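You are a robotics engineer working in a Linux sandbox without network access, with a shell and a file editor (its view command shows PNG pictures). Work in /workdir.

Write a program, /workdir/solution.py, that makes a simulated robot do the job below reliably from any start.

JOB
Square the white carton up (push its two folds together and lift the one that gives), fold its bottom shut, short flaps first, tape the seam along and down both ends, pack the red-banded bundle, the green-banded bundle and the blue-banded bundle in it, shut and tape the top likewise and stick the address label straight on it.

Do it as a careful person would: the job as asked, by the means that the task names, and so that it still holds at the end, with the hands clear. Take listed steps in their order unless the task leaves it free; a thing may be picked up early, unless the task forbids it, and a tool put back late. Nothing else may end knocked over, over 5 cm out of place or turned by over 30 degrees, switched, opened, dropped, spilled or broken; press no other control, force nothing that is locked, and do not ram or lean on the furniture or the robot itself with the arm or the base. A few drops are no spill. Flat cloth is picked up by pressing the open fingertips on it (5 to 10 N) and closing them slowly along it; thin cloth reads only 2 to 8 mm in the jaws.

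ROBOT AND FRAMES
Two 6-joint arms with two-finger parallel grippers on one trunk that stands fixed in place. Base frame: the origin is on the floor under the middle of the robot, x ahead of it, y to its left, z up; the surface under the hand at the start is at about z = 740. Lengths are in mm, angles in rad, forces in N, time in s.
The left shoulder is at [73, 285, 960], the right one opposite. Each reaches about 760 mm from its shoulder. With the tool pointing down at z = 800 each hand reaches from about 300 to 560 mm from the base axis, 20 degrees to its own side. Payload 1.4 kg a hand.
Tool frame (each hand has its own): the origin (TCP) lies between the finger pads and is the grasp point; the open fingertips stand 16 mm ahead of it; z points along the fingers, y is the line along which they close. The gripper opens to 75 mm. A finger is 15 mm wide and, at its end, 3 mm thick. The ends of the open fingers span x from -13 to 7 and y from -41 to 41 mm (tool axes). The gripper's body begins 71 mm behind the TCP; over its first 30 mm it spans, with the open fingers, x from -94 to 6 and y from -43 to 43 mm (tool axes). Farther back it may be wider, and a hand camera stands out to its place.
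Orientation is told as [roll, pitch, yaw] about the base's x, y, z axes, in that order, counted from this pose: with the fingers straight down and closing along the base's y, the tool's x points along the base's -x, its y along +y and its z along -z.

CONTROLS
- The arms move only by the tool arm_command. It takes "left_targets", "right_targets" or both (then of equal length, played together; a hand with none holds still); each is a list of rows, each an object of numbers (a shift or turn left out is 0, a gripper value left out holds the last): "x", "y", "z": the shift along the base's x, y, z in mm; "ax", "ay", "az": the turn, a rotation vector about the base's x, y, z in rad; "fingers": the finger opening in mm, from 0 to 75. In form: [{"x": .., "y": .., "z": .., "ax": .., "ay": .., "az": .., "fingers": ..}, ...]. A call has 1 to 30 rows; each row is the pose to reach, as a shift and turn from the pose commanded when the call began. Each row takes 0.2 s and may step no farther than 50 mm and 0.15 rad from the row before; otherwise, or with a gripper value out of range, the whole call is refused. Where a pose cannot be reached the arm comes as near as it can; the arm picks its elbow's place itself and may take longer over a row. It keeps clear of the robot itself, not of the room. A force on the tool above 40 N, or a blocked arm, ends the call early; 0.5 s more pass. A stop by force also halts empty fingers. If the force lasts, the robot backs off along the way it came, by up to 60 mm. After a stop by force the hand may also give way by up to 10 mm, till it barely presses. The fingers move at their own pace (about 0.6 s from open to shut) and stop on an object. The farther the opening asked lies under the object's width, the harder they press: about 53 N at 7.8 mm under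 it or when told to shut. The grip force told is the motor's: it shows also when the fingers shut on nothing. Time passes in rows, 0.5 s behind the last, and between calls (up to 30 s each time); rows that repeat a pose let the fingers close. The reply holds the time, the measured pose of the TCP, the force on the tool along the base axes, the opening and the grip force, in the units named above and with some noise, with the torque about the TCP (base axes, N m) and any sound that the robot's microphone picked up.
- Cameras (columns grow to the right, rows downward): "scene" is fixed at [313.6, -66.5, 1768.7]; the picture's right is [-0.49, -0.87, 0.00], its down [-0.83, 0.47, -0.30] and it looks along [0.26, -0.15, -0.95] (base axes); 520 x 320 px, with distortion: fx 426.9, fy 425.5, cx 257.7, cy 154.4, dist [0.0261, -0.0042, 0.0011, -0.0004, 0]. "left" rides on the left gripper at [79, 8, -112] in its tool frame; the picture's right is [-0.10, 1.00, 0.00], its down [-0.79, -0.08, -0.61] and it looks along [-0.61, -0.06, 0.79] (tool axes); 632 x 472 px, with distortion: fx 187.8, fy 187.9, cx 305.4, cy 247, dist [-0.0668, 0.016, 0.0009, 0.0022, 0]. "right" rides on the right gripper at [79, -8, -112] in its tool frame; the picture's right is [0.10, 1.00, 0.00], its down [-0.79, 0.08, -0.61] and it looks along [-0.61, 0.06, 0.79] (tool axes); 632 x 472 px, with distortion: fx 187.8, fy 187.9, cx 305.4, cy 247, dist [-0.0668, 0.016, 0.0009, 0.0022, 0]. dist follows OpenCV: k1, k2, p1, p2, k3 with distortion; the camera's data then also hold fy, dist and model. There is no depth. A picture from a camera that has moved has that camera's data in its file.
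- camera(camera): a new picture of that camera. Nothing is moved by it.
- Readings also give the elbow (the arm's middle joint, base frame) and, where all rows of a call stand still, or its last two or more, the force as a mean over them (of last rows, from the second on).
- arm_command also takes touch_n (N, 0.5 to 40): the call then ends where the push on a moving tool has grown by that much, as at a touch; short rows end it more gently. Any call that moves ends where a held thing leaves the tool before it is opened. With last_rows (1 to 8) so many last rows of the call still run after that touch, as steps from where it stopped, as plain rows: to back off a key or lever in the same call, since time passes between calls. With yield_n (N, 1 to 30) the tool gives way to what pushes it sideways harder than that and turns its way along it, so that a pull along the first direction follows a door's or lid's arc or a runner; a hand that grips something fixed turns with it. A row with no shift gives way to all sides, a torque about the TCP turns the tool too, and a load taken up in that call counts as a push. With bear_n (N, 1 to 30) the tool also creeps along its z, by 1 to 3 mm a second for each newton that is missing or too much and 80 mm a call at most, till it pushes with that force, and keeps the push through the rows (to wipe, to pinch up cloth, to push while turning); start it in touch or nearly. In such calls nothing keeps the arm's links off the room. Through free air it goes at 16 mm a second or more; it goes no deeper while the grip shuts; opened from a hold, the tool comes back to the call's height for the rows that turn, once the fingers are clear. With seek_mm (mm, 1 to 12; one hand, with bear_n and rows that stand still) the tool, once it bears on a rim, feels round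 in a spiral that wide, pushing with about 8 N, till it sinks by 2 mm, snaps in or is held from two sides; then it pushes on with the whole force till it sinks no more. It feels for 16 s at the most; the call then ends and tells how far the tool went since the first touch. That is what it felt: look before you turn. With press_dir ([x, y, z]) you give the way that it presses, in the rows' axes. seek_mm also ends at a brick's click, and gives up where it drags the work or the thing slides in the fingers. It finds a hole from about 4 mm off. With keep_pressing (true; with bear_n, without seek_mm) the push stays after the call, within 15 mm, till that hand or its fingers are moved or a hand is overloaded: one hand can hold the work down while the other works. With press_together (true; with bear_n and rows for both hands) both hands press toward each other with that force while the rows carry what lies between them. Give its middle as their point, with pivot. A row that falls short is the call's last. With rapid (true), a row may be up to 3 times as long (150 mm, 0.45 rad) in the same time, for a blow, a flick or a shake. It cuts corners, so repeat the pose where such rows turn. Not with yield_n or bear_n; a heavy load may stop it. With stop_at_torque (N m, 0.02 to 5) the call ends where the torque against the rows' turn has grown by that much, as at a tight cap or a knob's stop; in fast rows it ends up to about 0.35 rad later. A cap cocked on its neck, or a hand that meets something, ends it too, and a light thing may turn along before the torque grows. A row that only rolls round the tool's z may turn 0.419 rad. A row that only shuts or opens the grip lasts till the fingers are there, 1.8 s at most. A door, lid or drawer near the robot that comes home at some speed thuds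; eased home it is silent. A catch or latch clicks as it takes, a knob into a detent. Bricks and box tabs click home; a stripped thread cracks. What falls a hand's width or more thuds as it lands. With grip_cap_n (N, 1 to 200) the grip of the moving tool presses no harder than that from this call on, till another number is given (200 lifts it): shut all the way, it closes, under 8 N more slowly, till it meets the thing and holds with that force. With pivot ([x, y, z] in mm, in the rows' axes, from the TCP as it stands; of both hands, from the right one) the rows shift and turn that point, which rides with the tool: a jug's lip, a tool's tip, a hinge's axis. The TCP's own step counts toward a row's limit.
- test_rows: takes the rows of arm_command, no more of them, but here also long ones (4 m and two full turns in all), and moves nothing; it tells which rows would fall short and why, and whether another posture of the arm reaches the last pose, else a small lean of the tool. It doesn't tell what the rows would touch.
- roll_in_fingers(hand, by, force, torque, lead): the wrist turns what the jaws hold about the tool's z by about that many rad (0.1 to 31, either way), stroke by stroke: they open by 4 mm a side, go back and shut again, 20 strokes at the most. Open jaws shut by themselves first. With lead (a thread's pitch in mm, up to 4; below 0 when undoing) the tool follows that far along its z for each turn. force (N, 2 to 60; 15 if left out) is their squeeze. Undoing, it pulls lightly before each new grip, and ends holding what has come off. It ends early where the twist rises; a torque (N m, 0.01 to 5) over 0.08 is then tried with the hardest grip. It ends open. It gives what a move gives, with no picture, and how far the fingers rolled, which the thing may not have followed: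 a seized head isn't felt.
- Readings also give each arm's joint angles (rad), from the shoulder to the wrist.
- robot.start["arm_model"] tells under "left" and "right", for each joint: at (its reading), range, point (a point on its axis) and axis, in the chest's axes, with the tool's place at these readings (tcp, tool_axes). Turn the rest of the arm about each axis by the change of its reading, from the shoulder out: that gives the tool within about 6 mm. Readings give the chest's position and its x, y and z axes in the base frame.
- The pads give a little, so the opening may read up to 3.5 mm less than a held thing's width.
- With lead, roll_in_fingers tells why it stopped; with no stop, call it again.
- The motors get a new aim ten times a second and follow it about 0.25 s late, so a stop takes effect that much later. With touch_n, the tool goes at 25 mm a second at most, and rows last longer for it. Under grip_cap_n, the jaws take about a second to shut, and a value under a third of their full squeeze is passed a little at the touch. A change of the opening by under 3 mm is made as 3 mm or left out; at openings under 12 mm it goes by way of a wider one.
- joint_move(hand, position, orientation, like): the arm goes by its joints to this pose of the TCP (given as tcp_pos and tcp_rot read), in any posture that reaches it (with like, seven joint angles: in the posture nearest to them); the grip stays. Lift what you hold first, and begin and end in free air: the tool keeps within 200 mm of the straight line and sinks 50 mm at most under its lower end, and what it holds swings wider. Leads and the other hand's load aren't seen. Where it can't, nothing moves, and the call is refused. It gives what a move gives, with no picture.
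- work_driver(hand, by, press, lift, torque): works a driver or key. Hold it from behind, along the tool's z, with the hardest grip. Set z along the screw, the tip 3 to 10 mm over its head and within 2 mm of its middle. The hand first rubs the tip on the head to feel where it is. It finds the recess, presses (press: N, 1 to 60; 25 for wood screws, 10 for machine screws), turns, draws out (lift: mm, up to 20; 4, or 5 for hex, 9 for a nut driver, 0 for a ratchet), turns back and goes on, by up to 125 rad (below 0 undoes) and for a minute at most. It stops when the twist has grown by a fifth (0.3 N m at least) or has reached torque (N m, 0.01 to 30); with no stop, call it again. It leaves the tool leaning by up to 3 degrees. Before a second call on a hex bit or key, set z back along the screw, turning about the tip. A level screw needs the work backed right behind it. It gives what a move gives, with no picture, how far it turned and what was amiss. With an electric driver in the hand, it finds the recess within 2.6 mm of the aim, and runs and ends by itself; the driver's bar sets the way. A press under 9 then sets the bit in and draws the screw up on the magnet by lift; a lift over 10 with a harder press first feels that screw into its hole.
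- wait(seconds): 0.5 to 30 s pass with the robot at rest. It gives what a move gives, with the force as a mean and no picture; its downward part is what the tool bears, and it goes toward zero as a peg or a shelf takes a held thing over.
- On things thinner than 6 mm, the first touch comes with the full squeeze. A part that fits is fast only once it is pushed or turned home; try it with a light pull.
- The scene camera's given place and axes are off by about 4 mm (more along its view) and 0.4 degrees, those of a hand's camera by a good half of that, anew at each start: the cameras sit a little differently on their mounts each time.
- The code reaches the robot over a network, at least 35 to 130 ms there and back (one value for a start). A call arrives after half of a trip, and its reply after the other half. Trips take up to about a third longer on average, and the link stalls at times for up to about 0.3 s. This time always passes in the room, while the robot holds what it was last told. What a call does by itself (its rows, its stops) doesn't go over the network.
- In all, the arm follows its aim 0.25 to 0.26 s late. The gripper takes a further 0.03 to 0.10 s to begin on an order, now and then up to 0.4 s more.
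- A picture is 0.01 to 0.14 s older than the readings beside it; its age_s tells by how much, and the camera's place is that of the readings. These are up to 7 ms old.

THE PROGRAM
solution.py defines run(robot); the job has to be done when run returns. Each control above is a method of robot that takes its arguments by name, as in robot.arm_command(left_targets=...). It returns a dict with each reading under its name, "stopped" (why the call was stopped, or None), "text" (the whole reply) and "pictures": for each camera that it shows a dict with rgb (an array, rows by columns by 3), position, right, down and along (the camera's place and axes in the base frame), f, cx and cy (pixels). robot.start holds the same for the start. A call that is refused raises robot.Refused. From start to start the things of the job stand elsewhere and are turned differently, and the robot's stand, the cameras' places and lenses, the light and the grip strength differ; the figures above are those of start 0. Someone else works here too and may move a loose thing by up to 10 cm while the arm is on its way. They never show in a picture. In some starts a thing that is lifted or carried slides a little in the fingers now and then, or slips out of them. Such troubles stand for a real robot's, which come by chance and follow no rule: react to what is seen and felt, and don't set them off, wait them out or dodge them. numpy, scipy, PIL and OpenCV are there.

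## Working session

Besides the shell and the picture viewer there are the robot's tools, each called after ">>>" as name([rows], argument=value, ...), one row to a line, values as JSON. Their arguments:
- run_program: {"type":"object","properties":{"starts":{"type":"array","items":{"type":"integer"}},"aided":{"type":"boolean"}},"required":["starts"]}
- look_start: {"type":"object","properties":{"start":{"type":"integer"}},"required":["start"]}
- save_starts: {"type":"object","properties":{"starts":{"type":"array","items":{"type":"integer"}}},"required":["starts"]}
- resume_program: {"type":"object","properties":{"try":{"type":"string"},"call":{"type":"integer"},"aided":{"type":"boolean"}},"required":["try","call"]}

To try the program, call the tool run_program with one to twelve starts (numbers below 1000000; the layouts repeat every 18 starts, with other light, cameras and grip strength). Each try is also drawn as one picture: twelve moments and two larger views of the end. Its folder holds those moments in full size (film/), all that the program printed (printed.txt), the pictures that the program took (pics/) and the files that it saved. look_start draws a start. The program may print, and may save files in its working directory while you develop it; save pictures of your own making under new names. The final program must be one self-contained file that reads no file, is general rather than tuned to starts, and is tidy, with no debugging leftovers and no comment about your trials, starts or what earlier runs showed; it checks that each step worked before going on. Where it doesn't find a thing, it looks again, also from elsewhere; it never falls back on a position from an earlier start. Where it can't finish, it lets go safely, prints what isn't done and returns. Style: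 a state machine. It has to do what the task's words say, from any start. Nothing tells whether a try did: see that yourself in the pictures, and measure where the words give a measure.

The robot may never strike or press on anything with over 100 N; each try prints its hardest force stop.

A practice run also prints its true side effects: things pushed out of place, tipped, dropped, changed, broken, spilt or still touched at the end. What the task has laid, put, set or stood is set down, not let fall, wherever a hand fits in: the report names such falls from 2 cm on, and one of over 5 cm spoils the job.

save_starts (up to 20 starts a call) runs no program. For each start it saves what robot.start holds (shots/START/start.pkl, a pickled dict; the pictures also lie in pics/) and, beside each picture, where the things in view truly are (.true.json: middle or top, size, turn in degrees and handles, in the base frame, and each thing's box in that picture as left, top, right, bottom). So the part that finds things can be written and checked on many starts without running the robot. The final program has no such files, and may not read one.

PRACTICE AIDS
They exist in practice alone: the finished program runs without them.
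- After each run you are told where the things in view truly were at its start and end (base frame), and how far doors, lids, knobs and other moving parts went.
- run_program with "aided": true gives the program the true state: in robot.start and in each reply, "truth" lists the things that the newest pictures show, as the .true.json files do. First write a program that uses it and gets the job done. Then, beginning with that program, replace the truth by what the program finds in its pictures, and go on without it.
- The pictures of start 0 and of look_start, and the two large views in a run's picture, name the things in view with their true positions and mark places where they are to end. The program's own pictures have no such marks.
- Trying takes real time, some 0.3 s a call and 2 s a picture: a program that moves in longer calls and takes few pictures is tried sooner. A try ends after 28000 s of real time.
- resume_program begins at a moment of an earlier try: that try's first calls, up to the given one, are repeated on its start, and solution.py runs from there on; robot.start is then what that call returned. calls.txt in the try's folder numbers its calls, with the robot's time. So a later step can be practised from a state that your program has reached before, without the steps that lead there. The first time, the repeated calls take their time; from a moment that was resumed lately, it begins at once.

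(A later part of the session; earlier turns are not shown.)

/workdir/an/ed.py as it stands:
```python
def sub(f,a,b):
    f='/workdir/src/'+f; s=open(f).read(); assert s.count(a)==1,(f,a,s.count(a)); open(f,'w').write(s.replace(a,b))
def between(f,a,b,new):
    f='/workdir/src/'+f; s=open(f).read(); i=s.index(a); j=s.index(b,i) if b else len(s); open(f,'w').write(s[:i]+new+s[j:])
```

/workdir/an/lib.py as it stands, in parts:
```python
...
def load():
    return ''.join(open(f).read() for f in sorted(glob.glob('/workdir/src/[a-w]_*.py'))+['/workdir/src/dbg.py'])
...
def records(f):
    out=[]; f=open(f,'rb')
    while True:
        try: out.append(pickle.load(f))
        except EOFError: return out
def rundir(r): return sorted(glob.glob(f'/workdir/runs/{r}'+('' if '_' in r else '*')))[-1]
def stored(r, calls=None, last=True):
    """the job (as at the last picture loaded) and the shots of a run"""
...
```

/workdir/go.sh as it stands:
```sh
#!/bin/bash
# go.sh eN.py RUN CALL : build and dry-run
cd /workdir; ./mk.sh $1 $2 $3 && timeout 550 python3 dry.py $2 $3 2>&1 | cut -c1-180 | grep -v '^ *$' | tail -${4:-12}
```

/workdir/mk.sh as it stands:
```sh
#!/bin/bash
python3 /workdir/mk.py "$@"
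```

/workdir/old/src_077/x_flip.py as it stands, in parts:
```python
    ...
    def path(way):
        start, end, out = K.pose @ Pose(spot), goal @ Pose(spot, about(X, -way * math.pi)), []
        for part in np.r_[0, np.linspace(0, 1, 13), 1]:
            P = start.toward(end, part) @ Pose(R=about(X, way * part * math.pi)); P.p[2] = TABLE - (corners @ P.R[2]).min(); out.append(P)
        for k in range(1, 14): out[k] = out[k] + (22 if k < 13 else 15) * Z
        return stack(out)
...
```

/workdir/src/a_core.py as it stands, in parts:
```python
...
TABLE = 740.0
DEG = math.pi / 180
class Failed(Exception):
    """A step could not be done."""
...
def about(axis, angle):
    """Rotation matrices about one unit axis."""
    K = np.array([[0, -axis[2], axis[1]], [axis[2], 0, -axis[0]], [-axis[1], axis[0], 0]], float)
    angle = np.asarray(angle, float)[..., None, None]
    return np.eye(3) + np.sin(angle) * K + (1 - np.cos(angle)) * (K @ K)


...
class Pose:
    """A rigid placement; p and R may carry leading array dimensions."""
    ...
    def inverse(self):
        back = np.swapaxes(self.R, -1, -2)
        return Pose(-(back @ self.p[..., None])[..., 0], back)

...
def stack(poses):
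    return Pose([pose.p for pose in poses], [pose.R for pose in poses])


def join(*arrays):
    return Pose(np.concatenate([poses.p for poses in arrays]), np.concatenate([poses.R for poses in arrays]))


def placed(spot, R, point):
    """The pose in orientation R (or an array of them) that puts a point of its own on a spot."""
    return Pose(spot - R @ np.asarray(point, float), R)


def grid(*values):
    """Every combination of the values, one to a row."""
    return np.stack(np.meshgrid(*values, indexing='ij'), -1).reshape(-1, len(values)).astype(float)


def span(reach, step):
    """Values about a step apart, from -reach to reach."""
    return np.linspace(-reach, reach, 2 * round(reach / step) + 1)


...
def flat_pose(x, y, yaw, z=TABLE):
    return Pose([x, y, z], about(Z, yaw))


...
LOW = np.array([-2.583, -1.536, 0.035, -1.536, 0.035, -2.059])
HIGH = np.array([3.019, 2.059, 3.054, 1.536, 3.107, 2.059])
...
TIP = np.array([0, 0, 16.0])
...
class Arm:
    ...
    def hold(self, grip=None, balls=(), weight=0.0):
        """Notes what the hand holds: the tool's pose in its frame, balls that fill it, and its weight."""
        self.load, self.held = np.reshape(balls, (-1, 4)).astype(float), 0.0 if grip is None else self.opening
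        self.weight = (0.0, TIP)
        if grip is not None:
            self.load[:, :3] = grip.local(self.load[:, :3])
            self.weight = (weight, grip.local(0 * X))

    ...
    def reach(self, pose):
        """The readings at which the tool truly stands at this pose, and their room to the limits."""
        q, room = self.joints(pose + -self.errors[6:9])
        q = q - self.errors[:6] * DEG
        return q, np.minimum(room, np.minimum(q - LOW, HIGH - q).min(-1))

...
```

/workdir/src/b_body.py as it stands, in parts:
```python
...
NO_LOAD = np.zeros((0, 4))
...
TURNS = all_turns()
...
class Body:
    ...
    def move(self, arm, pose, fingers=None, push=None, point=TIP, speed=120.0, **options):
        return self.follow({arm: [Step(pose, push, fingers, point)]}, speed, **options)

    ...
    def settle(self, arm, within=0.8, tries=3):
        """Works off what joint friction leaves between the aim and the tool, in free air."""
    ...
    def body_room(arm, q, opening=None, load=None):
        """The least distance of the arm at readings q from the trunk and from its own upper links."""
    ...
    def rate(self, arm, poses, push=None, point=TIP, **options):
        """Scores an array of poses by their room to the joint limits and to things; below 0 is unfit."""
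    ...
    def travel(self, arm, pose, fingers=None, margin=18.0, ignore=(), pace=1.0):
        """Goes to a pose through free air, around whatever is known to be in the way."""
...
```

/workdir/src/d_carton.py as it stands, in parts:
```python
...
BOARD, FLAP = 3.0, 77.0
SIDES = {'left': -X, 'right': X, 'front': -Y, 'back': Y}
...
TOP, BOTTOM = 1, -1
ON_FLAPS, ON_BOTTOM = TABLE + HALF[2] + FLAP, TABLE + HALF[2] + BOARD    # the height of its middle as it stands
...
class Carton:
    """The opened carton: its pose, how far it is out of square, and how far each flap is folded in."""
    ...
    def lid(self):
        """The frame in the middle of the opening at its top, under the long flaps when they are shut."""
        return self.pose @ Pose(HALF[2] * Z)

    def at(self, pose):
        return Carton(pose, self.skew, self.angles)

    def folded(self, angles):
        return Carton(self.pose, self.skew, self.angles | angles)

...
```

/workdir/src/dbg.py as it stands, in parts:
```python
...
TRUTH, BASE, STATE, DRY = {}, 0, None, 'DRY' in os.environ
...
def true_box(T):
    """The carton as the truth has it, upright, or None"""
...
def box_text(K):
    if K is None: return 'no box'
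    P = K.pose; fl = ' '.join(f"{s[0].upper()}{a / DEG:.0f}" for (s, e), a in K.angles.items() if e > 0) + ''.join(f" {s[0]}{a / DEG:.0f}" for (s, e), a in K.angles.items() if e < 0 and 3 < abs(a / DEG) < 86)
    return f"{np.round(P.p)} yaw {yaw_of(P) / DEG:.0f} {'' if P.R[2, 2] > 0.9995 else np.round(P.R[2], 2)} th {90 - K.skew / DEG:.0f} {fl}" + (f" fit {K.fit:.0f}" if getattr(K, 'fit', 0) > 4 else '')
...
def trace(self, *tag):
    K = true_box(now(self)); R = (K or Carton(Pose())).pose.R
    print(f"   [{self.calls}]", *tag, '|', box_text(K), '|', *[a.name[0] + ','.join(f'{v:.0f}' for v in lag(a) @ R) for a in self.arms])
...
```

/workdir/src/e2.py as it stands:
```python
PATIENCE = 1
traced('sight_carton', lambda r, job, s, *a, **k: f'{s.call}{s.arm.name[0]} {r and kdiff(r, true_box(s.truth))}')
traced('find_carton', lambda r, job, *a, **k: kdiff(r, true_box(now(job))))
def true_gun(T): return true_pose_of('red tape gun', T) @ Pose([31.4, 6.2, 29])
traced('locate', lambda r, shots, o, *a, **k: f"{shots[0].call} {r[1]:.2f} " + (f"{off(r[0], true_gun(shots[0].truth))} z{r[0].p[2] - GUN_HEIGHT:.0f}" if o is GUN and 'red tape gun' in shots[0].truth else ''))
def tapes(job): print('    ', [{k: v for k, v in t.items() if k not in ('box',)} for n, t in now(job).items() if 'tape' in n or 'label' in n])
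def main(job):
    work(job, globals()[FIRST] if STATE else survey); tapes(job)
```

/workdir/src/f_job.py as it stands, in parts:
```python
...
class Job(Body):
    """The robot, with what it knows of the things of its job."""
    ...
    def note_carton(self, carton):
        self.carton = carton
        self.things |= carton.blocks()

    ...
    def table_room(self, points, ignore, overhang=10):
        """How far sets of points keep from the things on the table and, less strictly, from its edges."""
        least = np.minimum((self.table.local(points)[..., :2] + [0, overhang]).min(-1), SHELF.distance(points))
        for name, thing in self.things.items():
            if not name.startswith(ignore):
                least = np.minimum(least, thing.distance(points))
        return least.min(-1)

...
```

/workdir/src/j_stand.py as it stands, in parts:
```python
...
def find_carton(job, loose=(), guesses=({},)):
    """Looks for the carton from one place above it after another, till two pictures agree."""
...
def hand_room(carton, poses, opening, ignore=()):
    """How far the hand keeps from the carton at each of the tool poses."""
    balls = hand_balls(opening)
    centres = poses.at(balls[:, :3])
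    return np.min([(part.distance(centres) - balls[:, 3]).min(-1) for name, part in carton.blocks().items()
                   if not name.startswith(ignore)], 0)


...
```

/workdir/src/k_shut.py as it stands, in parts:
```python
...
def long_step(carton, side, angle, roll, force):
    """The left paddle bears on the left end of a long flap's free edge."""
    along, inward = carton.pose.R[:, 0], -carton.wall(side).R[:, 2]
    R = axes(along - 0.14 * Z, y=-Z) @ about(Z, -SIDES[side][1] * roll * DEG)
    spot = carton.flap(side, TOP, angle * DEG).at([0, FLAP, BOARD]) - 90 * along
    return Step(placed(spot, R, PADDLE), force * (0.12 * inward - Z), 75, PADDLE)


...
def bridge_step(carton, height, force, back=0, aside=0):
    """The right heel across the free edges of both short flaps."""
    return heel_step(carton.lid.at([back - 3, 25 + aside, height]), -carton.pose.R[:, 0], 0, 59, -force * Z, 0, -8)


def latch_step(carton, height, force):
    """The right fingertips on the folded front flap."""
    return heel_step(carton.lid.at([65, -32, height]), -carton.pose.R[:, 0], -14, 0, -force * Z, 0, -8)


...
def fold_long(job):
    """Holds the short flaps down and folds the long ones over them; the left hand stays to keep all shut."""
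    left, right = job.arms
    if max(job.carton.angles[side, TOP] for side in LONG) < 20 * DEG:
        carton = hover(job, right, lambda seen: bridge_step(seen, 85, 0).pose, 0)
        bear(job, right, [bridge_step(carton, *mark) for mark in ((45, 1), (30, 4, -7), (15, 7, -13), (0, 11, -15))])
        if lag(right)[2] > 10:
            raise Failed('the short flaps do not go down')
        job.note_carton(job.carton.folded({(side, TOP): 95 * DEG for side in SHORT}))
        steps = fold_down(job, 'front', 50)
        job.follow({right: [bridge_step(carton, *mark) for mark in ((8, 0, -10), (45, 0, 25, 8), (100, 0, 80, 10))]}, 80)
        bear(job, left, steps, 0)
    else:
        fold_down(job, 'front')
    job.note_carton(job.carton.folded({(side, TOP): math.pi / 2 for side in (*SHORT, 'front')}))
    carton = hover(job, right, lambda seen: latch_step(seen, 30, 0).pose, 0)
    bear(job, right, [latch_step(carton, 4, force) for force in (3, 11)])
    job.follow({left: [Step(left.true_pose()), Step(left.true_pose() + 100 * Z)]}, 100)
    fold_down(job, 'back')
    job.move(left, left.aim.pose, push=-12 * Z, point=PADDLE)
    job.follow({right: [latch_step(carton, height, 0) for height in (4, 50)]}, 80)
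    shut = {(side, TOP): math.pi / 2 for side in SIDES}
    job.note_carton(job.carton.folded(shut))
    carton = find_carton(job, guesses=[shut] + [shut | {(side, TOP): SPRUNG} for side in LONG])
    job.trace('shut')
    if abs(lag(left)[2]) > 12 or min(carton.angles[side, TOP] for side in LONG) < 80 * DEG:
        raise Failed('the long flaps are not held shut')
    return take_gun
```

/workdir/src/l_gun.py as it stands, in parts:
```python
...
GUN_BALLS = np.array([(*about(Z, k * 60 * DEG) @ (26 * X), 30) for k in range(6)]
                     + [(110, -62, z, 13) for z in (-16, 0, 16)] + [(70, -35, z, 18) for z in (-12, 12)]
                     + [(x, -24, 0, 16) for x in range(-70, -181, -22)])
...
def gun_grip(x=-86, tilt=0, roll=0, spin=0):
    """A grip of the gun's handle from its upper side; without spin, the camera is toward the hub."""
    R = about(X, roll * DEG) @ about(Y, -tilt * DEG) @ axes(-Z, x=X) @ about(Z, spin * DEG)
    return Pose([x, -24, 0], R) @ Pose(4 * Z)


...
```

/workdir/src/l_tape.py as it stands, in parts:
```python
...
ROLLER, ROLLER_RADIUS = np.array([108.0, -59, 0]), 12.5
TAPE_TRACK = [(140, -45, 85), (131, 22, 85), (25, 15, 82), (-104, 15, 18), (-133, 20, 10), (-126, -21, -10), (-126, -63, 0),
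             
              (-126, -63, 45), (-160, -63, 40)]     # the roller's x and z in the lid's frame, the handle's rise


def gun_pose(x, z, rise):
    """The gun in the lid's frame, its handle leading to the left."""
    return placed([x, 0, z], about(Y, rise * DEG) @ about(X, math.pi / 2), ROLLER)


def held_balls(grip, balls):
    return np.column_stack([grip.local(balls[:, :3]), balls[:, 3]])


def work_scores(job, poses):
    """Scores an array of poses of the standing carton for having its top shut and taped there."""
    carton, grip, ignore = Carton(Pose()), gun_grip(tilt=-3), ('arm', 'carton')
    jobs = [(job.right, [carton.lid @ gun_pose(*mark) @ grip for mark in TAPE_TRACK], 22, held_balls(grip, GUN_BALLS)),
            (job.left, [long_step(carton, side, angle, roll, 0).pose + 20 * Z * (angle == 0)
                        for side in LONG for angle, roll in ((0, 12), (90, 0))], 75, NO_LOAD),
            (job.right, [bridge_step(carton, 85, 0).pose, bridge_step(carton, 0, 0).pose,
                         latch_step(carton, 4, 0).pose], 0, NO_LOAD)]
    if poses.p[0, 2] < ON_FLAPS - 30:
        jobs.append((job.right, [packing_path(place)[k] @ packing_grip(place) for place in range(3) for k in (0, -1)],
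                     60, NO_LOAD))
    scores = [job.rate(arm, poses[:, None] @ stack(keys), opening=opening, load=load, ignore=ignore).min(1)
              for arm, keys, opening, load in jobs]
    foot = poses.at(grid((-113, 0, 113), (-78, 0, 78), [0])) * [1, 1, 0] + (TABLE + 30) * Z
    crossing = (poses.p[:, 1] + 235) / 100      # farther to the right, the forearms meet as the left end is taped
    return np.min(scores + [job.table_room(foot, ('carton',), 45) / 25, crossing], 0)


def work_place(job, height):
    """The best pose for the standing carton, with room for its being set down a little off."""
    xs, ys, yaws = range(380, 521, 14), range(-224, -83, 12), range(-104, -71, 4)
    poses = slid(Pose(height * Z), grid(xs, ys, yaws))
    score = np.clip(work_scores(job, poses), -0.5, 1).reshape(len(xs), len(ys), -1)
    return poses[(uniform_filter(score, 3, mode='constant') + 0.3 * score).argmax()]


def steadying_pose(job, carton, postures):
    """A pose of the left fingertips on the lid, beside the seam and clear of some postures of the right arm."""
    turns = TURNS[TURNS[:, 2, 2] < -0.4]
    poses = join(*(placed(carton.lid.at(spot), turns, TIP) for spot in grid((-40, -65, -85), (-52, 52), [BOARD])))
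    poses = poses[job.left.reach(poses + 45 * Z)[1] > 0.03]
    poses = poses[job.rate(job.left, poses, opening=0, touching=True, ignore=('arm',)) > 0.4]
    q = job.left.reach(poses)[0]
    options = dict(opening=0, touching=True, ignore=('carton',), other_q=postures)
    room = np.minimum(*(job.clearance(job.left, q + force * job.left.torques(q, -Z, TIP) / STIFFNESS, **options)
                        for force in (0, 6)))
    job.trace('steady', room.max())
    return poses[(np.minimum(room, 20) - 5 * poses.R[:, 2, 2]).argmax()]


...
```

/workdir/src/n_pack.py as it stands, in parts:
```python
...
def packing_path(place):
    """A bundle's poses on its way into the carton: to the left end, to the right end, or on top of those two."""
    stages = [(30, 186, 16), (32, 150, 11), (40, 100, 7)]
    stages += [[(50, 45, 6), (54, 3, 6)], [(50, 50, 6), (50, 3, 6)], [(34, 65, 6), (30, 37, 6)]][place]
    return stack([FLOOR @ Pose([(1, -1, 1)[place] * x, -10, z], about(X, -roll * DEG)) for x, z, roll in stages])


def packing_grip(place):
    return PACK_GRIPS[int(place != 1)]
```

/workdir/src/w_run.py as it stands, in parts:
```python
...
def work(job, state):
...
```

```bash
cd /workdir && grep -v '^ *$' runs/091_start6/printed.txt | sed "s,  *, ,g" | cut -c1-170 | head -60; ls runs | tail -5
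```

```text
[278] -> fold_long t=517 real=0
 sight_carton 280r (4 0 -1 y0.3 s-0 -1 -3 -0 1)
 [288] 3 0.0 | [ 444. -181. 866.] yaw -84 th 92 L101 R95 F-1 B-2 | l1,2,0 r5,-3,-9
 sight_carton 290r (2 0 1 y1.3 s-1 -6 -1 -0 0)
 [296] 3 0.0 | [ 445. -181. 866.] yaw -84 th 92 L102 R96 F22 B-2 | l-1,-3,-3 r5,-1,-10
 [298] 5 -1.0 | [ 446. -183. 866.] yaw -84 th 91 L112 R97 F46 B-1 | l4,-3,0 r5,-1,-14
 [303] 3 -1.0 | [ 458. -175. 866.] yaw -72 th 93 L90 R90 F90 B-1 | l-4,2,-5 r-0,-2,2
 sight_carton 305r (-1 -3 0 y-0.1 s1 0 -0 0 -0)
 sight_carton 312l (-3 4 0 y0.3 s1 1 -2 1 -0)
 [320] 3 0.0 | [ 457. -175. 866.] yaw -72 th 93 L90 R90 F90 B19 | l0,4,-0 r5,-2,-6
 [322] 5 -1.0 | [ 458. -175. 866.] yaw -71 th 93 L90 R90 F90 B75 | l-11,-14,-32 r5,-1,-6
 [324] 7 -1.0 | [ 458. -175. 866.] yaw -72 th 93 L90 R90 F90 B85 | l-11,-4,-21 r5,-1,-6
 [326] 9 -1.0 | [ 458. -175. 866.] yaw -72 th 93 L90 R90 F90 B90 | l-8,1,-3 r6,-1,-6
 sight_carton 330r (-1 -1 2 y-0.2 s1 0 0 3 -4)
 sight_carton 333r (-1 0 2 y0.9 s-0 0 -1 0 -2)
 find_carton (-2 -0 2 y0.1 s1 0 0 3 -5)
 [333] shut | [ 459. -175. 866.] yaw -72 th 93 L90 R90 F90 B90 b3 | l-7,2,-1 r-2,1,-1
[333] -> take_gun t=0 real=83
 locate 335 0.82 (5 -3 1.6) z0
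 locate 338 0.86 (5 -3 1.0) z7
 [345] hold 0.79 [-79.65 -25.21 -10.73] [-0.01 -4.42 -0.84] | [ 459. -175. 865.] yaw -72 th 93 L90 R90 F90 B90 | l-6,3,-1 r-1,1,-0
[345] -> tape t=0 real=108
 [348] hold 0.96 [-78.48 -25.35 -12.59] [ 0.02 -1.04 -0.1 ] | [ 459. -175. 866.] yaw -72 th 93 L90 R90 F90 B90 | l-6,3,-1 r-0,-1,-7
 [349] (140, -45, 85, 0, 0) | [ 459. -175. 866.] yaw -72 th 93 L90 R90 F90 B90 | l-6,3,-1 r-2,-1,-3
 [353] (np.float64(125.5), -45, 85, -3, 0) | [ 460. -176. 866.] yaw -72 th 93 L90 R90 F90 B90 | l-5,3,-2 r2,-1,1
 [354] (np.float64(125.5), -45, 85, -7, 0) | [ 460. -176. 866.] yaw -72 th 93 L90 R90 F90 B90 | l-5,3,-2 r2,-1,1
 [355] (np.float64(125.5), -13, 85, -6.5, -1) | [ 460. -176. 866.] yaw -72 th 93 L90 R90 F90 B90 | l-5,3,-2 r-1,-2,-2
 [357] (104, 22, 82, 0, 0) | [ 460. -176. 866.] yaw -72 th 93 L90 R90 F90 B90 | l-5,3,-2 r1,1,3
 [358] (104, 15.5, 82, 0, 7) | [ 460. -176. 866.] yaw -72 th 93 L90 R90 F90 B90 | l-5,3,-2 r-3,-9,-9
 [359] (25, 15.5, 82, -1, 7) | [ 460. -176. 866.] yaw -72 th 93 L90 R90 F90 B90 | l-5,3,-2 r-2,0,-1
 [363] (-104, 15.5, 18, -1, 7) | [ 459. -175. 866.] yaw -72 th 93 L90 R90 F90 B90 | l1,1,2 r-1,6,2
SHORT 364 right row 21 (row 21: the arm would meet the robot's body; short by 7.0 mm and 0.017 rad)
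 at: tape:roll((-106, 18, 18, 0, 0), (-133, 20, 10, 0, 0), ( < roll:job.follow({right: [Step(pose(*mark[:3]), mark[3] 
tape: a move was cut short: right hand out of reach, approached as far as the arm can
[364] -> tape t=665 real=182
 [367] hold 0.96 [-78.81 -25.47 -13.62] [ 0.02 -0.38 -0.1 ] | [ 459. -176. 866.] yaw -72 th 93 L90 R90 F90 B90 | l1,1,2 r-8,2,-1
 [368] (140, -45, 85, 0, 0) | [ 459. -176. 866.] yaw -72 th 93 L90 R90 F90 B90 | l1,1,2 r-0,-0,0
 [373] (np.float64(125.5), -45, 85, -3, 0) | [ 449. -147. 866.] yaw -72 th 93 L90 R90 F90 B90 | l2,-14,-40 r-28,-7,-7
 [374] (np.float64(125.5), -45, 85, -7, 0) | [ 432. -103. 866.] yaw -74 th 93 L90 R90 F90 B90 | l3,-14,-40 r-74,-25,-11
 [375] (np.float64(125.5), -13, 85, -6.5, -1) | [ 431. -100. 866.] yaw -74 th 93 L90 R90 F90 B90 | l3,-13,-40 r-68,-16,-7
 [377] (104, 22, 82, 0, 0) | [ 431. -100. 866.] yaw -74 th 93 L90 R90 F90 B90 | l-1,-15,-42 r3,6,2
 [378] (104, 15.5, 82, 0, 7) | [ 431. -100. 866.] yaw -74 th 93 L90 R90 F90 B90 | l-1,-15,-42 r-10,-43,-53
 [379] (25, 15.5, 82, -1, 7) | [423. -62. 866.] yaw -78 th 93 L90 R90 F90 B90 | l-0,-15,-42 r-8,-48,-60
 [383] (-104, 15.5, 18, -1, 7) | [391. 108. 866.] yaw -67 th 93 L90 R90 F90 B90 | l-0,0,-0 r-10,17,-34
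SHORT 384 right row 21 (row 21: the arm would meet the robot's body; short by 5.0 mm and 0.017 rad)
 at: tape:roll((-106, 18, 18, 0, 0), (-133, 20, 10, 0, 0), ( < roll:job.follow({right: [Step(pose(*mark[:3]), mark[3] 
tape: a move was cut short: right hand out of reach, approached as far as the arm can
 [{'name': 'red tape gun', 'centre': [371.0, 116.0, 976.0], 'size': [307.0, 125.0, 58.0], 'yaw': -75.0, 'tilt': 99, 'foot_top_z': [909.0, 1043.0], 'handles': [[349.0, 207
end 384
087_start6
088_start6
089_start6
090_start6
091_start6
```

```bash
cd /workdir && cat an/lib.py | head -60; cat > an/h1.py <<'EOF'
import sys; sys.path.insert(0,'/workdir/an')
from lib import *
exec(load())
run=sys.argv[1]; a,b=int(sys.argv[2]),int(sys.argv[3])
import glob
recs=list(records(f'/workdir/runs/{run}/log.pkl')) if False else None
EOF
sed -n 1,200p mk.py | head -50; ls runs/091_start6 | head -20; sed -n 295,306p runs/091_start6/calls.txt | cut -c1-200
```

```text
import glob,pickle,json,os,sys
os.environ['DRY']='1'
def load():
    return ''.join(open(f).read() for f in sorted(glob.glob('/workdir/src/[a-w]_*.py'))+['/workdir/src/dbg.py'])
def truth(n):
    return {t['name']:t for f in glob.glob(f'/workdir/shots/{n}/pics/*.true.json') for t in json.load(open(f))['things']}
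class Rb:
    def __init__(s,n=1): s.start=pickle.load(open(f'/workdir/shots/{n}/start.pkl','rb'))
def records(f):
    out=[]; f=open(f,'rb')
    while True:
        try: out.append(pickle.load(f))
        except EOFError: return out
def rundir(r): return sorted(glob.glob(f'/workdir/runs/{r}'+('' if '_' in r else '*')))[-1]
def stored(r, calls=None, last=True):
    """the job (as at the last picture loaded) and the shots of a run"""
    d=rundir(r); job=Job(Rb(1)); shots=[]
    recs=records(d+'/shots.pkl'); files=sorted((f for f in glob.glob(d+'/pics/*.png') if 'scene' not in f), key=lambda f:int(os.path.basename(f).split('_')[0]))[-len(recs):]
    for (call,name,pic,fz,T),f in zip(recs,files):
        if calls is not None and call not in calls: continue
        TRUTH.clear(); thaw(job,fz); pic['rgb']=cv2.imread(f)[...,::-1].copy()
        s=Shot(job,getattr(job,name),pic); s.call=call; s.truth=T; shots.append(s)
    return job,shots
def draw(s, *outlines, gamma=0.8, blocks=()):
    im=(255*(s.rgb/255.)**gamma).astype(np.uint8)[...,::-1].copy(); im[s.blank]=im[s.blank]*0.6+(40,0,40); c=s.camera()
    for o,col in zip(outlines,((0,255,0),(0,0,255),(255,0,0),(0,255,255),(255,0,255),(255,255,0))*3):
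        ok=o.faces(c.p)
        for t in blocks: ok&=~t.hides(c.p,o.points)
        for p in s.pixels(c.local(o.points[ok])):
            if np.abs(p).max()<2000: im[min(max(int(p[1]+.5),0),im.shape[0]-1),min(max(int(p[0]+.5),0),im.shape[1]-1)]=col; cv2.circle(im,(int(p[0]+.5),int(p[1]+.5)),1,col,-1)
    im=im[::-1,::-1].copy(); cv2.putText(im,str(getattr(s,'call',''))+s.arm.name[0],(30,40),0,0.7,(0,255,255),2); return im
def sheet(ims,n=3,scale=0.75,name='a'):
    ims=[cv2.resize(i,None,fx=scale,fy=scale,interpolation=cv2.INTER_AREA if scale<1 else cv2.INTER_CUBIC) for i in ims]
    while len(ims)%n: ims.append(ims[0]*0)
    cv2.imwrite(f'/workdir/v/{name}.png',np.vstack([np.hstack(ims[i:i+n]) for i in range(0,len(ims),n)]))
os.makedirs('/tmp/dry',exist_ok=True); os.chdir('/tmp/dry')
def real(): return load().replace("if DRY:\n    def locate_bundle","if 0:\n    def locate_bundle")
def kdiff(K,T):
    d=K.pose.p-T.pose.p; return f"({d[0]:.0f} {d[1]:.0f} {d[2]:.0f} y{wrap(yaw_of(K.pose)-yaw_of(T.pose))/DEG:.1f} s{(K.skew-T.skew)/DEG:.1f} "+' '.join(f'{(K.angles[s,1]-T.angles[s,1])/DEG:.0f}' for s in SIDES)+')'
"""mk.py [eN.py|final] [RUN CALL]: builds solution.py, with the state of an earlier run at a call"""
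import sys,glob,pickle,zlib,base64,py_compile,os
os.chdir('/workdir/src'); a=sys.argv[1:]
files=sorted(glob.glob('[a-w]_*.py'))
if a[0]!='final': files+=['dbg.py']+sorted(glob.glob('x_*.py'))+[a[0]]
s=''.join(open(f).read() for f in files)
if len(a)>1:
    d=sorted(glob.glob(f'/workdir/runs/{a[1]}'+('' if '_' in a[1] else '*')))[-1]; n=int(a[2]); best=None; s+=f'\nBASE = {n}\n'
    f=open(d+'/state.pkl','rb')
    while True:
        try: k,tag,v=pickle.load(f)
        except EOFError: break
        if k<=n and tag!='end': best=(k,tag,v)
    print('state of call',best[:2]); s+=f'FIRST = {best[1]!r}\n'; s+=f'STATE = {base64.b64encode(zlib.compress(best[2]))!r}\n'
open('../solution.py','w').write(s); py_compile.compile('../solution.py',doraise=True)
calls.txt
film
film.png
log.pkl
pics
printed.txt
shots.pkl
solution.py
state.pkl
295 539.2 s arm_command
296 540.2 s arm_command
297 541.3 s arm_command
298 542.4 s arm_command
299 545.7 s arm_command
300 546.8 s arm_command
301 547.8 s arm_command
302 548.8 s arm_command
303 549.9 s arm_command
304 551.5 s arm_command
305 551.7 s camera
306 553.2 s arm_command
```

```bash
cd /workdir && cat > an/h1.py <<'EOF'
# h1.py RUN a b: true carton at each call
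import sys; sys.path.insert(0,'/workdir/an')
from lib import *
exec(load())
d=rundir(sys.argv[1]); a,b=int(sys.argv[2]),int(sys.argv[3])
recs=records(d+'/log.pkl'); n=len(open(d+'/calls.txt').read().strip().split('\n')); base=n-len(recs)+1
for k,r in enumerate(recs):
    T={t['name']:t for t in r.get('truth') or []}; TRUTH.update(T)
    if a<=k+base<=b: print(k+base, box_text(true_box(T)), *[np.round(r.get(x+'_contact_force',0)) for x in ('left','right')])
EOF
python3 an/h1.py 091 296 304; python3 an/h1.py 090 296 304;  python3 an/h1.py 088 270 330 | cut -c1-100 | awk 'NR%3==0'
```

```text
296 [ 445. -181.  866.] yaw -84  th 92 L102 R96 F22 B-2 [-3.  1. 10.] [0. 0. 7.]
297 [ 445. -181.  866.] yaw -84  th 92 L102 R96 F41 B-2 [-4.  2.  8.] [-0.  0.  6.]
298 [ 446. -183.  866.] yaw -84  th 91 L112 R97 F46 B-1 [-5.  4. 12.] [ 2. -0.  5.]
299 [ 448. -188.  872.] yaw -84 [0.05 0.   1.  ] th 93 L89 R84 F45 B-2 f5 [ 1. -1. 10.] [2. 0. 2.]
300 [ 454. -170.  871.] yaw -72 [ 0.05 -0.    1.  ] th 93 L90 R89 F83 B-1 f4 [1. 1. 5.] [-2.  0. -1.]
301 [ 454. -172.  869.] yaw -72 [ 0.03 -0.    1.  ] th 93 L90 R90 F90 B-1 f4 [-1.  1.  5.] [-2.  1. -1.]
302 [ 456. -175.  866.] yaw -72  th 93 L90 R90 F90 B-1 [-2.  1.  7.] [-2.  1. -1.]
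303 [ 458. -175.  866.] yaw -72  th 93 L90 R90 F90 B-1 [-3.  2.  9.] [-2.  1. -1.]
304 [ 458. -175.  866.] yaw -72  th 93 L90 R90 F90 B-1 [-2.  2.  9.] [ 3. -2.  0.]
296 [ 453. -198.  866.] yaw -74  th 88 L105 R95 F46 B-0 [ 1. -2.  9.] [-0.  0.  5.]
297 [ 454. -199.  866.] yaw -74  th 88 L106 R95 F48 B-0 [-5.  4.  9.] [2. 1. 4.]
298 [ 454. -199.  866.] yaw -74  th 88 L107 R95 F48 B-0 [-8.  5. 10.] [2. 2. 6.]
299 [ 454. -199.  866.] yaw -74  th 88 L107 R95 F48 B-0 [-5.  4. 12.] [2. 2. 5.]
300 [ 460. -197.  866.] yaw -74  th 88 L92 R90 F36 B-0 [-0. -1.  2.] [ 0. -0.  3.]
301 [ 467. -198.  866.] yaw -75  th 89 L79 R86 F22 B-0 [ 2. -1.  3.] [-5.  0. -2.]
302 [ 467. -198.  866.] yaw -75  th 89 L79 R86 F22 B-0 0 0
303 [ 467. -198.  866.] yaw -75  th 89 L79 R86 F22 B-0 [ 0. -1.  2.] [-1.  0. -0.]
304 [ 467. -198.  866.] yaw -75  th 89 L79 R86 F22 B-0 [ 0. -1.  4.] [ 5. -1.  2.]
272 [ 384. -242.  866.] yaw -94  th 92 L103 R93 F-1 B-1 [-2.  1.  6.] [0. 0. 8.]
275 [ 385. -243.  866.] yaw -95  th 92 L103 R93 F27 B-1 [-1.  2.  9.] [0. 1. 8.]
278 [ 404. -254.  866.] yaw -95  th 92 L88 R80 F28 B-2 [-7.  6.  8.] [-1.  1. -1.]
281 [ 404. -247.  868.] yaw -90  th 93 L90 R90 F90 B-1 f7 [-4.  3.  9.] [-1.  1.  0.]
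284 [ 404. -247.  868.] yaw -90  th 93 L90 R90 F90 B-1 f7 [-0.  0. 10.] [2. 0. 0.]
287 [ 404. -247.  868.] yaw -90  th 93 L90 R90 F90 B-1 f7 [ 1. -1.  9.] [-1.  0.  2.]
290 [ 404. -248.  866.] yaw -89  th 93 L90 R90 F90 B-1 f6 0 0
293 [ 405. -248.  866.] yaw -89  th 93 L90 R90 F90 B-2 f5 [ 1. -0.  4.] [-0.  1.  9.]
296 [ 404. -248.  866.] yaw -89  th 93 L90 R90 F89 B15 f6 [ 7. -6.  9.] [-1. -1.  8.]
299 [ 405. -248.  866.] yaw -89  th 93 L90 R90 F89 B78 f5 [ 6. -6.  1.] [ 0.  0. 10.]
302 [ 405. -248.  866.] yaw -89  th 93 L90 R90 F89 B90 f5 [-0.  2. 10.] [-0.  1.  6.]
```

```bash
cd /workdir && cat > /tmp/e.py <<'EOF'
import sys; sys.path.insert(0,'/workdir/an')
from ed import *
between('l_tape.py','TAPE_TRACK = ','def gun_pose','''TAPE_TRACK = [(140, -45, 85), (131, 22, 85), (25, 15, 82), (-104, 15, 18), (-133, 20, 10), (-126, -21, -10),
              (-126, -63, 0), (-126, -63, 45), (-160, -63, 40)]     # the roller's x and z, and the handle's rise


''')
between('l_tape.py','def work_scores','def work_place','''def taping_scores(job, poses):
    """Scores an array of poses of the standing carton for the gun's getting round it."""
    grip = gun_grip(tilt=-3)
    track = stack([Carton(Pose()).lid @ gun_pose(*mark) @ grip for mark in TAPE_TRACK])
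    score = job.rate(job.right, poses[:, None] @ track, opening=22, load=held_balls(grip, GUN_BALLS),
                     ignore=('arm', 'carton')).min(1)
    foot = poses.at(grid((-113, 0, 113), (-78, 0, 78), [0])) * [1, 1, 0] + (TABLE + 30) * Z
    crossing = (poses.p[:, 1] + 235) / 100      # farther to the right, the forearms meet as the left end is taped
    return np.min([score, job.table_room(foot, ('carton',), 45) / 25, crossing], 0)


def work_scores(job, poses):
    """Scores an array of poses of the standing carton for being packed, shut and taped there."""
    carton = Carton(Pose())
    tasks = [(job.left, [long_step(carton, side, angle, roll, 0).pose + 20 * Z * (angle == 0)
                         for side in LONG for angle, roll in ((0, 12), (90, 0))], 75),
             (job.right, [bridge_step(carton, 85, 0).pose, bridge_step(carton, 0, 0).pose,
                          latch_step(carton, 4, 0).pose], 0)]
    if poses.p[0, 2] < ON_FLAPS - 30:
        tasks.append((job.right, [packing_path(place)[k] @ packing_grip(place) for place in range(3) for k in (0, -1)], 60))
    scores = [job.rate(arm, poses[:, None] @ stack(keys), opening=opening, load=NO_LOAD, ignore=('arm', 'carton')).min(1)
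              for arm, keys, opening in tasks]
    return np.min(scores + [taping_scores(job, poses)], 0)


''')
sub('l_tape.py','def steadying_pose','''def swing(job):
    """Swings the shut carton about its left end, where the left hand holds it, if the gun would not get round it."""
    arm, carton, angles = job.right, job.carton, span(24, 2)
    pivot = Pose(carton.pose.at(-95 * X))
    swings = pivot @ Pose(R=about(Z, angles * DEG)) @ pivot.inverse()
    scores = np.minimum(taping_scores(job, swings @ carton.pose), 0.9)
    best = (uniform_filter(scores, 3) - np.abs(angles) / 200).argmax()
    job.trace('swing', np.round(scores[::2], 1), angles[best])
    if scores[angles == 0] > min(0.5, scores[best] - 0.15):
        return take_gun
    wall = carton.wall('front' if angles[best] > 0 else 'back')
    out, spot = wall.R[:, 2], wall.at([0, -5, BOARD + 3]) + 85 * carton.pose.R[:, 0]
    poses = placed(spot, TURNS[TURNS[:, :, 2] @ out < -0.3], TIP)
    ways = join(poses[None] + 20 * out, swings[[best], None] @ poses)
    score = np.minimum(job.rate(arm, ways, opening=0, ignore=('carton',)).min(0), hand_room(carton, poses + 8 * out, 0) / 8)
    pose = poses[(score - 0.5 * poses.R[:, :, 2] @ out).argmax()]
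    job.travel(arm, pose + 20 * out, 0)
    job.move(arm, pose, speed=60)
    job.move(arm, swings[best] @ pose, push=-2 * out, speed=40)
    job.settle(arm, 4, 2)
    job.trace('swung')
    job.move(arm, swings[best] @ pose + 30 * out)
    job.note_carton(carton.at(swings[best] @ carton.pose))
    find_carton(job)
    return swing


def steadying_pose''')
sub('k_shut.py',"""        raise Failed('the long flaps are not held shut')
    return take_gun""","""        raise Failed('the long flaps are not held shut')
    return swing""")
EOF
python3 /tmp/e.py; cat > src/e4.py <<'EOF'
exec(open('/dev/null').read())
EOF
cp src/e2.py src/e4.py; cat >> src/e4.py <<'EOF'
def main(job):
    work(job, swing); tapes(job)
PATIENCE = 0
EOF
./go.sh e4.py 091 333 40
```

```text
state of call (333, 'take_gun')
[333] -> swing t=592 real=0
   [333] swing [-0.9 -0.2  0.6  0.6  0.2 -0.2 -0.5 -0.6 -1.5 -1.7 -0.4 -0.9 -1.4] -12.0 | [ 459. -175.  866.] yaw -72  th 93 L90 R90 F90 B90 b3 | l0,0,0 r0,0,0
  at: swing:job.travel(arm, pose + 20 * out, 0) < travel:pose, barred = arm.attainable(pose), []
swing: the right arm cannot reach [ 583. -217.  876.]
     [{'name': 'address label', 'centre': [590.0, -110.0, 815.0], 'size': [76.0, 114.0, 0.0], 'yaw': -135.0, 'tilt': 0, 'foot_top_z': [814.0, 816.0]}, {'name': 'label feeder', 'cen
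end 333
```

```bash
cd /workdir && cat > an/h2.py <<'EOF'
import sys; sys.path.insert(0,'/workdir/an')
from lib import *
exec(load())
job,shots=stored('091',[333]); arm=job.right
grip=gun_grip(-80,-3); load_=held_balls(grip,GUN_BALLS)
marks=[(140,-45,85),(131,22,85),(25,15,82),(-104,15,18),(-133,20,10),(-126,-21,-10),(-126,-21,10),(-126,-63,0),(-126,-63,15),(-126,-63,45),(-160,-63,40)]
for z in (ON_FLAPS,ON_BOTTOM):
  for x,y in ((459,-175),(459,-140),(430,-150)):
    print(x,y,z)
    for yaw in (-100,-94,-88,-82,-76,-70):
        K=Carton(flat_pose(x,y,yaw*DEG,z)); P=stack([K.lid@gun_pose(*m)@grip for m in marks]); q,room=arm.reach(P)
        j=np.minimum(q-LOW,HIGH-q).argmin(-1)
        c=job.body_room(arm,q,22,load_)
        print(yaw,' '.join(f'{r:5.2f}{"j"+str(k+1) if r<0.15 else "  "}/{min(cc,99):3.0f}' for r,k,cc in zip(room,j,c)))
EOF
python3 an/h2.py
```

```text
Traceback (most recent call last):
  File "/workdir/an/h2.py", line 4, in <module>
    job,shots=stored('091',[333]); arm=job.right
              ~~~~~~^^^^^^^^^^^^^
  File "/workdir/an/lib.py", line 17, in stored
    d=rundir(r); job=Job(Rb(1)); shots=[]
                     ^^^
NameError: name 'Job' is not defined
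```

```bash
cd /workdir && sed -i "1,2d" an/h2.py && sed -i "1i exec(open('/workdir/an/lib.py').read())" an/h2.py && python3 an/h2.py
```

```text
459 -175 867.5
-100  0.37  / 99  0.61  / 99  0.72  / 99  0.41  / 99  0.39  / 99  0.33  / 89  0.39  / 99  0.38  / 89  0.40  / 99  0.44  / 99  0.40  / 99
-94  0.42  / 99  0.64  / 99  0.70  / 99  0.48  / 99  0.44  / 99  0.33  / 84  0.45  / 99  0.44  / 82  0.46  / 99  0.51  / 99  0.47  / 99
-88  0.47  / 99  0.68  / 99  0.69  / 99  0.54  / 99  0.50  / 99  0.32  / 57  0.51  / 99  0.48  / 56  0.51  / 84  0.58  / 99  0.53  / 99
-82  0.54  / 99  0.73  / 99  0.68  / 99  0.61  / 99  0.56  / 99  0.32  / 28  0.54  / 84  0.40  / 26  0.45  / 63  0.54  / 99  0.59  / 99
-76  0.61  / 99  0.79  / 99  0.69  / 99  0.58  / 99  0.59  / 99  0.32  /  4  0.45  / 72  0.29  /  2  0.36  / 50  0.49  / 99  0.52  / 99
-70  0.68  / 99  0.87  / 99  0.70  / 99  0.53  / 99  0.51  / 99  0.20  / -8  0.36  / 68  0.17  /-12  0.26  / 44  0.45  / 99  0.46  / 99
459 -140 867.5
-100  0.38  / 99  0.62  / 99  0.77  / 99  0.38  / 99 -0.17j3/ 92 -0.41j3/ 42  0.13j5/ 95 -0.36j3/ 41  0.24  / 99  0.40  / 99  0.37  / 99
-94  0.42  / 99  0.64  / 99  0.74  / 99  0.44  / 99  0.42  / 99  0.33  / 73  0.42  / 99  0.37  / 72  0.42  / 99  0.47  / 99  0.43  / 99
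-88  0.46  / 99  0.68  / 99  0.73  / 99  0.51  / 99  0.47  / 99  0.32  / 59  0.48  / 99  0.47  / 58  0.49  / 85  0.54  / 99  0.50  / 99
-82  0.52  / 99  0.72  / 99  0.72  / 99  0.58  / 99  0.53  / 99  0.32  / 30  0.54  / 84  0.48  / 28  0.55  / 65  0.60  / 99  0.56  / 99
-76  0.59  / 99  0.78  / 99  0.72  / 99  0.64  / 99  0.59  / 99  0.32  /  5  0.54  / 73  0.40  /  3  0.45  / 50  0.55  / 99  0.59  / 99
-70  0.67  / 99  0.85  / 99  0.73  / 99  0.58  / 99  0.58  / 99  0.31  / -8  0.44  / 68  0.28  /-11  0.35  / 44  0.50  / 99  0.52  / 99
430 -150 867.5
-100  0.30  / 99  0.55  / 99  0.68  / 99  0.34  / 99  0.32  / 90  0.25  / 72  0.33  / 93  0.28  / 72  0.33  / 99  0.36  / 99  0.33  / 99
-94  0.34  / 99  0.58  / 99  0.66  / 99  0.40  / 99  0.38  / 99  0.33  / 65  0.38  / 99  0.38  / 63  0.39  / 89  0.43  / 99  0.39  / 99
-88  0.38  / 99  0.61  / 99  0.64  / 99  0.46  / 99  0.43  / 99  0.33  / 35  0.44  / 87  0.43  / 33  0.44  / 67  0.50  / 99  0.45  / 99
-82  0.43  / 99  0.65  / 99  0.63  / 99  0.53  / 99  0.49  / 99  0.32  /  8  0.49  / 74  0.45  /  6  0.49  / 51  0.55  / 99  0.51  / 99
-76  0.50  / 99  0.70  / 99  0.63  / 99  0.59  / 99  0.54  / 99  0.32  / -7  0.49  / 68  0.34  /-11  0.39  / 44  0.50  / 99  0.54  / 99
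-70  0.57  / 99  0.76  / 99  0.64  / 99  0.55  / 99  0.54  / 99  0.25  / -8  0.40  / 68  0.22  /-12  0.30  / 43  0.46  / 99  0.48  / 99
459 -175 793.5
-100  0.19  / 88  0.36  / 99  0.50  / 99  0.41  / 99  0.39  / 99  0.10j6/ 38  0.39  / 97  0.13j2/ 38  0.40  / 86  0.44  / 99  0.40  / 99
-94  0.24  / 95  0.40  / 99  0.48  / 99  0.48  / 99  0.44  / 99  0.33  / 46  0.45  / 85  0.44  / 45  0.46  / 74  0.44  / 99  0.47  / 99
-88  0.29  / 99  0.45  / 99  0.47  / 99  0.51  / 93  0.50  / 78  0.32  / 34  0.49  / 57  0.43  / 33  0.41  / 51  0.36  / 92  0.46  / 85
-82  0.30  / 99  0.51  / 99  0.46  / 99  0.42  / 76  0.48  / 56  0.32  /  9  0.37  / 29  0.29  /  8  0.29  / 21  0.29  / 78  0.37  / 66
-76  0.31  / 99  0.58  / 99  0.47  / 99  0.34  / 65  0.37  / 41  0.19  /-13  0.26  /  6  0.16  /-14  0.18  / -6  0.22  / 68  0.28  / 54
-70  0.32  / 99  0.65  / 99  0.48  / 99  0.25  / 59  0.27  / 35  0.05j4/-38  0.14j4/ -6  0.03j4/-37  0.06j4/-28  0.14j4/ 62  0.19  / 47
459 -140 793.5
-100  0.20  / 90  0.37  / 99  0.56  / 99  0.38  / 99 -0.08j3/ 75 -0.75j3/ 18  0.02j5/ 62 -0.72j3/ 17  0.09j5/ 56  0.40  / 99  0.37  / 99
-94  0.24  / 95  0.40  / 99  0.53  / 99  0.44  / 99  0.42  / 99  0.08j6/ 19  0.42  / 79  0.11j2/ 19  0.42  / 67  0.47  / 99  0.43  / 99
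-88  0.29  / 99  0.44  / 99  0.51  / 99  0.51  / 95  0.47  / 80  0.32  / 24  0.48  / 59  0.47  / 22  0.49  / 51  0.45  / 93  0.50  / 86
-82  0.30  / 99  0.50  / 99  0.50  / 99  0.51  / 77  0.53  / 57  0.32  /  8  0.49  / 31  0.43  /  8  0.41  / 23  0.37  / 79  0.46  / 67
-76  0.31  / 99  0.56  / 99  0.50  / 99  0.42  / 66  0.48  / 41  0.32  /-15  0.37  /  8  0.29  /-16  0.29  / -4  0.29  / 69  0.37  / 54
-70  0.32  / 99  0.64  / 99  0.51  / 99  0.33  / 59  0.37  / 35  0.18  /-36  0.25  / -6  0.15  /-35  0.17  /-27  0.22  / 62  0.28  / 48
430 -150 793.5
-100  0.09j3/ 65  0.29  / 99  0.46  / 99  0.34  / 99  0.32  / 93 -0.15j2/ 10  0.33  / 79 -0.08j2/ 12  0.33  / 67  0.36  / 99  0.33  / 99
-94  0.14j3/ 76  0.32  / 99  0.43  / 99  0.40  / 97  0.38  / 85  0.33  / 25  0.38  / 65  0.38  / 24  0.39  / 54  0.43  / 92  0.39  / 88
-88  0.19  / 88  0.36  / 99  0.41  / 99  0.46  / 78  0.43  / 60  0.33  / 13  0.44  / 35  0.43  / 13  0.44  / 27  0.37  / 77  0.45  / 68
-82  0.26  / 99  0.41  / 99  0.40  / 99  0.45  / 65  0.49  / 43  0.32  /-13  0.41  / 10  0.35  /-14  0.34  / -2  0.31  / 66  0.39  / 54
-76  0.29  / 99  0.47  / 99  0.40  / 99  0.37  / 59  0.42  / 35  0.25  /-34  0.30  / -6  0.22  /-33  0.22  /-27  0.24  / 60  0.31  / 47
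-70  0.29  / 99  0.54  / 99  0.41  / 99  0.28  / 58  0.32  / 34  0.12j4/-43  0.19  / -7  0.09j4/-39  0.11j4/-31  0.17  / 58  0.22  / 46
```

```bash
cd /workdir && cat > an/h3.py <<'EOF'
exec(open('/workdir/an/lib.py').read())
exec(load())
job,shots=stored('091',[333]); arm=job.right
grip=gun_grip(-80,-3); arm.hold(grip,GUN_BALLS,4); arm.fingers=22
Job.trace=lambda s,*a: print(f'{a[1]:4.0f}',end=' ')
for z in (ON_FLAPS,ON_BOTTOM):
  for x,y,yaw in ((459,-175,-78),(459,-175,-88),(459,-140,-90),(430,-150,-92),(440,-200,-88)):
    print(x,y,yaw,z,end=': ')
    K=Carton(flat_pose(x,y,yaw*DEG,z)).folded({(s,TOP):math.pi/2 for s in SIDES}); job.note_carton(K)
    for r1,r2 in ((-10,0),(0,5),(8,10),(15,15),(22,22)):
        P=stack([K.lid@gun_pose(*m)@grip for m in ((-126,-21,r1),(-126,-63,r2))]); q,room=arm.reach(P)
        steadying_pose(job,K,q)
    print()
EOF
python3 an/h3.py; grep -n "rise\|cut" old/x/x_tape.py | head -30
```

```text
459 -175 -78 867.5:   23   20    8   -1   -8 
459 -175 -88 867.5:   21    9    2   -8  -19 
459 -140 -90 867.5:   34   24   11   -1  -11 
430 -150 -92 867.5:   31   20   10   -2  -12 
440 -200 -88 867.5:   12    5   -3   -9  -19 
459 -175 -78 793.5:   29   22   12    6   -1 
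459 -175 -88 793.5:   23   18    6   -3  -14 
459 -140 -90 793.5:   42   29   16    2  -10 
430 -150 -92 793.5:   39   27   13    4   -3 
440 -200 -88 793.5:   16    5   -1   -8  -19 grep: old/x/x_tape.py: No such file or directory
```

```bash
cd /workdir && cat > /tmp/e.py <<'EOF'
import sys; sys.path.insert(0,'/workdir/an')
from ed import *
between('l_tape.py',"    out, spot = wall.R[:, 2]","    job.travel(arm, pose + 20 * out, 0)",'''    out = wall.R[:, 2]
    poses = join(*(placed(wall.at([0, up, BOARD + 4]) + 90 * carton.pose.R[:, 0], TURNS, TIP) for up in (0, 30)))
    poses = poses[hand_room(carton, poses, 0) > -4]
    ways = join(poses[None] + 20 * out, swings[[best], None] @ poses)
    score = job.rate(arm, ways, opening=0, touching=True, ignore=('carton',)).min(0) - 0.2 * poses.R[:, :, 2] @ out
    pose = poses[score.argmax()]
    job.trace(score.max(), pose.R[:, 2])
''')
EOF
python3 /tmp/e.py; ./go.sh e4.py 091 333 40 | cut -c1-150 | grep -v "^ *\[{"
```

```text
state of call (333, 'take_gun')
[333] -> swing t=592 real=0
   [333] swing [-0.9 -0.2  0.6  0.6  0.2 -0.2 -0.5 -0.6 -1.5 -1.7 -0.4 -0.9 -1.4] -12.0 | [ 459. -175.  866.] yaw -72  th 93 L90 R90 F90 B90 b3 | l0,0
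   [333] -0.37313310491717566 [ 0.26  0.96 -0.1 ] | [ 459. -175.  866.] yaw -72  th 93 L90 R90 F90 B90 b3 | l0,0,0 r0,0,0
   [336] swung | [ 459. -175.  866.] yaw -72  th 93 L90 R90 F90 B90 b3 | l0,0,0 r0,0,0
   sight_carton 339r (-21 -4 2 y-11.9 s1 0 0 3 -5)
   sight_carton 342r (-21 -4 2 y-11.9 s1 0 0 3 -5)
   find_carton (-21 -4 2 y-11.9 s1 0 0 3 -5)
[342] -> swing t=592 real=2
   [342] swing [-2.8 -2.2 -1.6 -0.9 -0.2  0.6  0.6  0.2 -0.2 -0.5 -0.6 -1.5 -1.7] 0.0 | [ 459. -175.  866.] yaw -72  th 93 L90 R90 F90 B90 b3 | l0,0,0
[342] -> take_gun t=592 real=2
   locate 344 1.00 
   locate 347 1.00 
   [352] hold 0.0 [-80.42 -24.    -3.98] [0. 0. 0.] | [ 459. -175.  866.] yaw -72  th 93 L90 R90 F90 B90 b3 | l0,0,0 r0,0,0
[352] -> tape t=592 real=3
   [355] hold 0.0 [-80.42 -24.    -3.98] [0. 0. 0.] | [ 459. -175.  866.] yaw -72  th 93 L90 R90 F90 B90 b3 | l0,0,0 r0,0,0
   [356] (140, -45, 85, 0, 0) | [ 459. -175.  866.] yaw -72  th 93 L90 R90 F90 B90 b3 | l0,0,0 r0,0,0
   [358] (np.float64(125.5), -45, 85, -3, 0) | [ 459. -175.  866.] yaw -72  th 93 L90 R90 F90 B90 b3 | l0,0,0 r0,0,0
   [359] (np.float64(125.5), -45, 85, -7, 0) | [ 459. -175.  866.] yaw -72  th 93 L90 R90 F90 B90 b3 | l0,0,0 r0,0,0
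   [360] (np.float64(125.5), -13, 85, -6.5, -1) | [ 459. -175.  866.] yaw -72  th 93 L90 R90 F90 B90 b3 | l0,0,0 r0,0,0
   [362] (104, 22, 82, 0, 0) | [ 459. -175.  866.] yaw -72  th 93 L90 R90 F90 B90 b3 | l0,0,0 r0,0,0
   [363] (104, 15.5, 82, 0, 7) | [ 459. -175.  866.] yaw -72  th 93 L90 R90 F90 B90 b3 | l0,0,0 r0,0,0
   [364] (25, 15.5, 82, -1, 7) | [ 459. -175.  866.] yaw -72  th 93 L90 R90 F90 B90 b3 | l0,0,0 r0,0,0
   [368] (-104, 15.5, 18, -1, 7) | [ 459. -175.  866.] yaw -72  th 93 L90 R90 F90 B90 b3 | l0,0,0 r0,0,0
   [369] (-133, -21, -10, 0, 0) | [ 459. -175.  866.] yaw -72  th 93 L90 R90 F90 B90 b3 | l0,0,0 r0,0,0
   [369] steady 17.74611114315242 | [ 459. -175.  866.] yaw -72  th 93 L90 R90 F90 B90 b3 | l0,0,0 r0,0,0
   [372] (np.float64(-125.5), -21, -10, 6.5, 0) | [ 459. -175.  866.] yaw -72  th 93 L90 R90 F90 B90 b3 | l0,0,0 r0,0,0
   [373] (np.float64(-125.5), -63, 0, 6.5, 1) | [ 459. -175.  866.] yaw -72  th 93 L90 R90 F90 B90 b3 | l0,0,0 r0,0,0
   [374] (np.float64(-125.5), -63, 0, 0, 0) | [ 459. -175.  866.] yaw -72  th 93 L90 R90 F90 B90 b3 | l0,0,0 r0,0,0
   [377] (np.float64(-125.5), -63, 52, 0, 0) | [ 459. -175.  866.] yaw -72  th 93 L90 R90 F90 B90 b3 | l0,0,0 r0,0,0
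   [378] (-190, -30, 35, 0, 0) | [ 459. -175.  866.] yaw -72  th 93 L90 R90 F90 B90 b3 | l0,0,0 r0,0,0
[378] -> put_gun_down t=592 real=4
   [382] hold 0.0 [-80.42 -24.    -3.98] [0. 0. 0.] | [ 459. -175.  866.] yaw -72  th 93 L90 R90 F90 B90 b3 | l0,0,0 r0,0,0
[387] -> check_tape t=592 real=5
end 387
```

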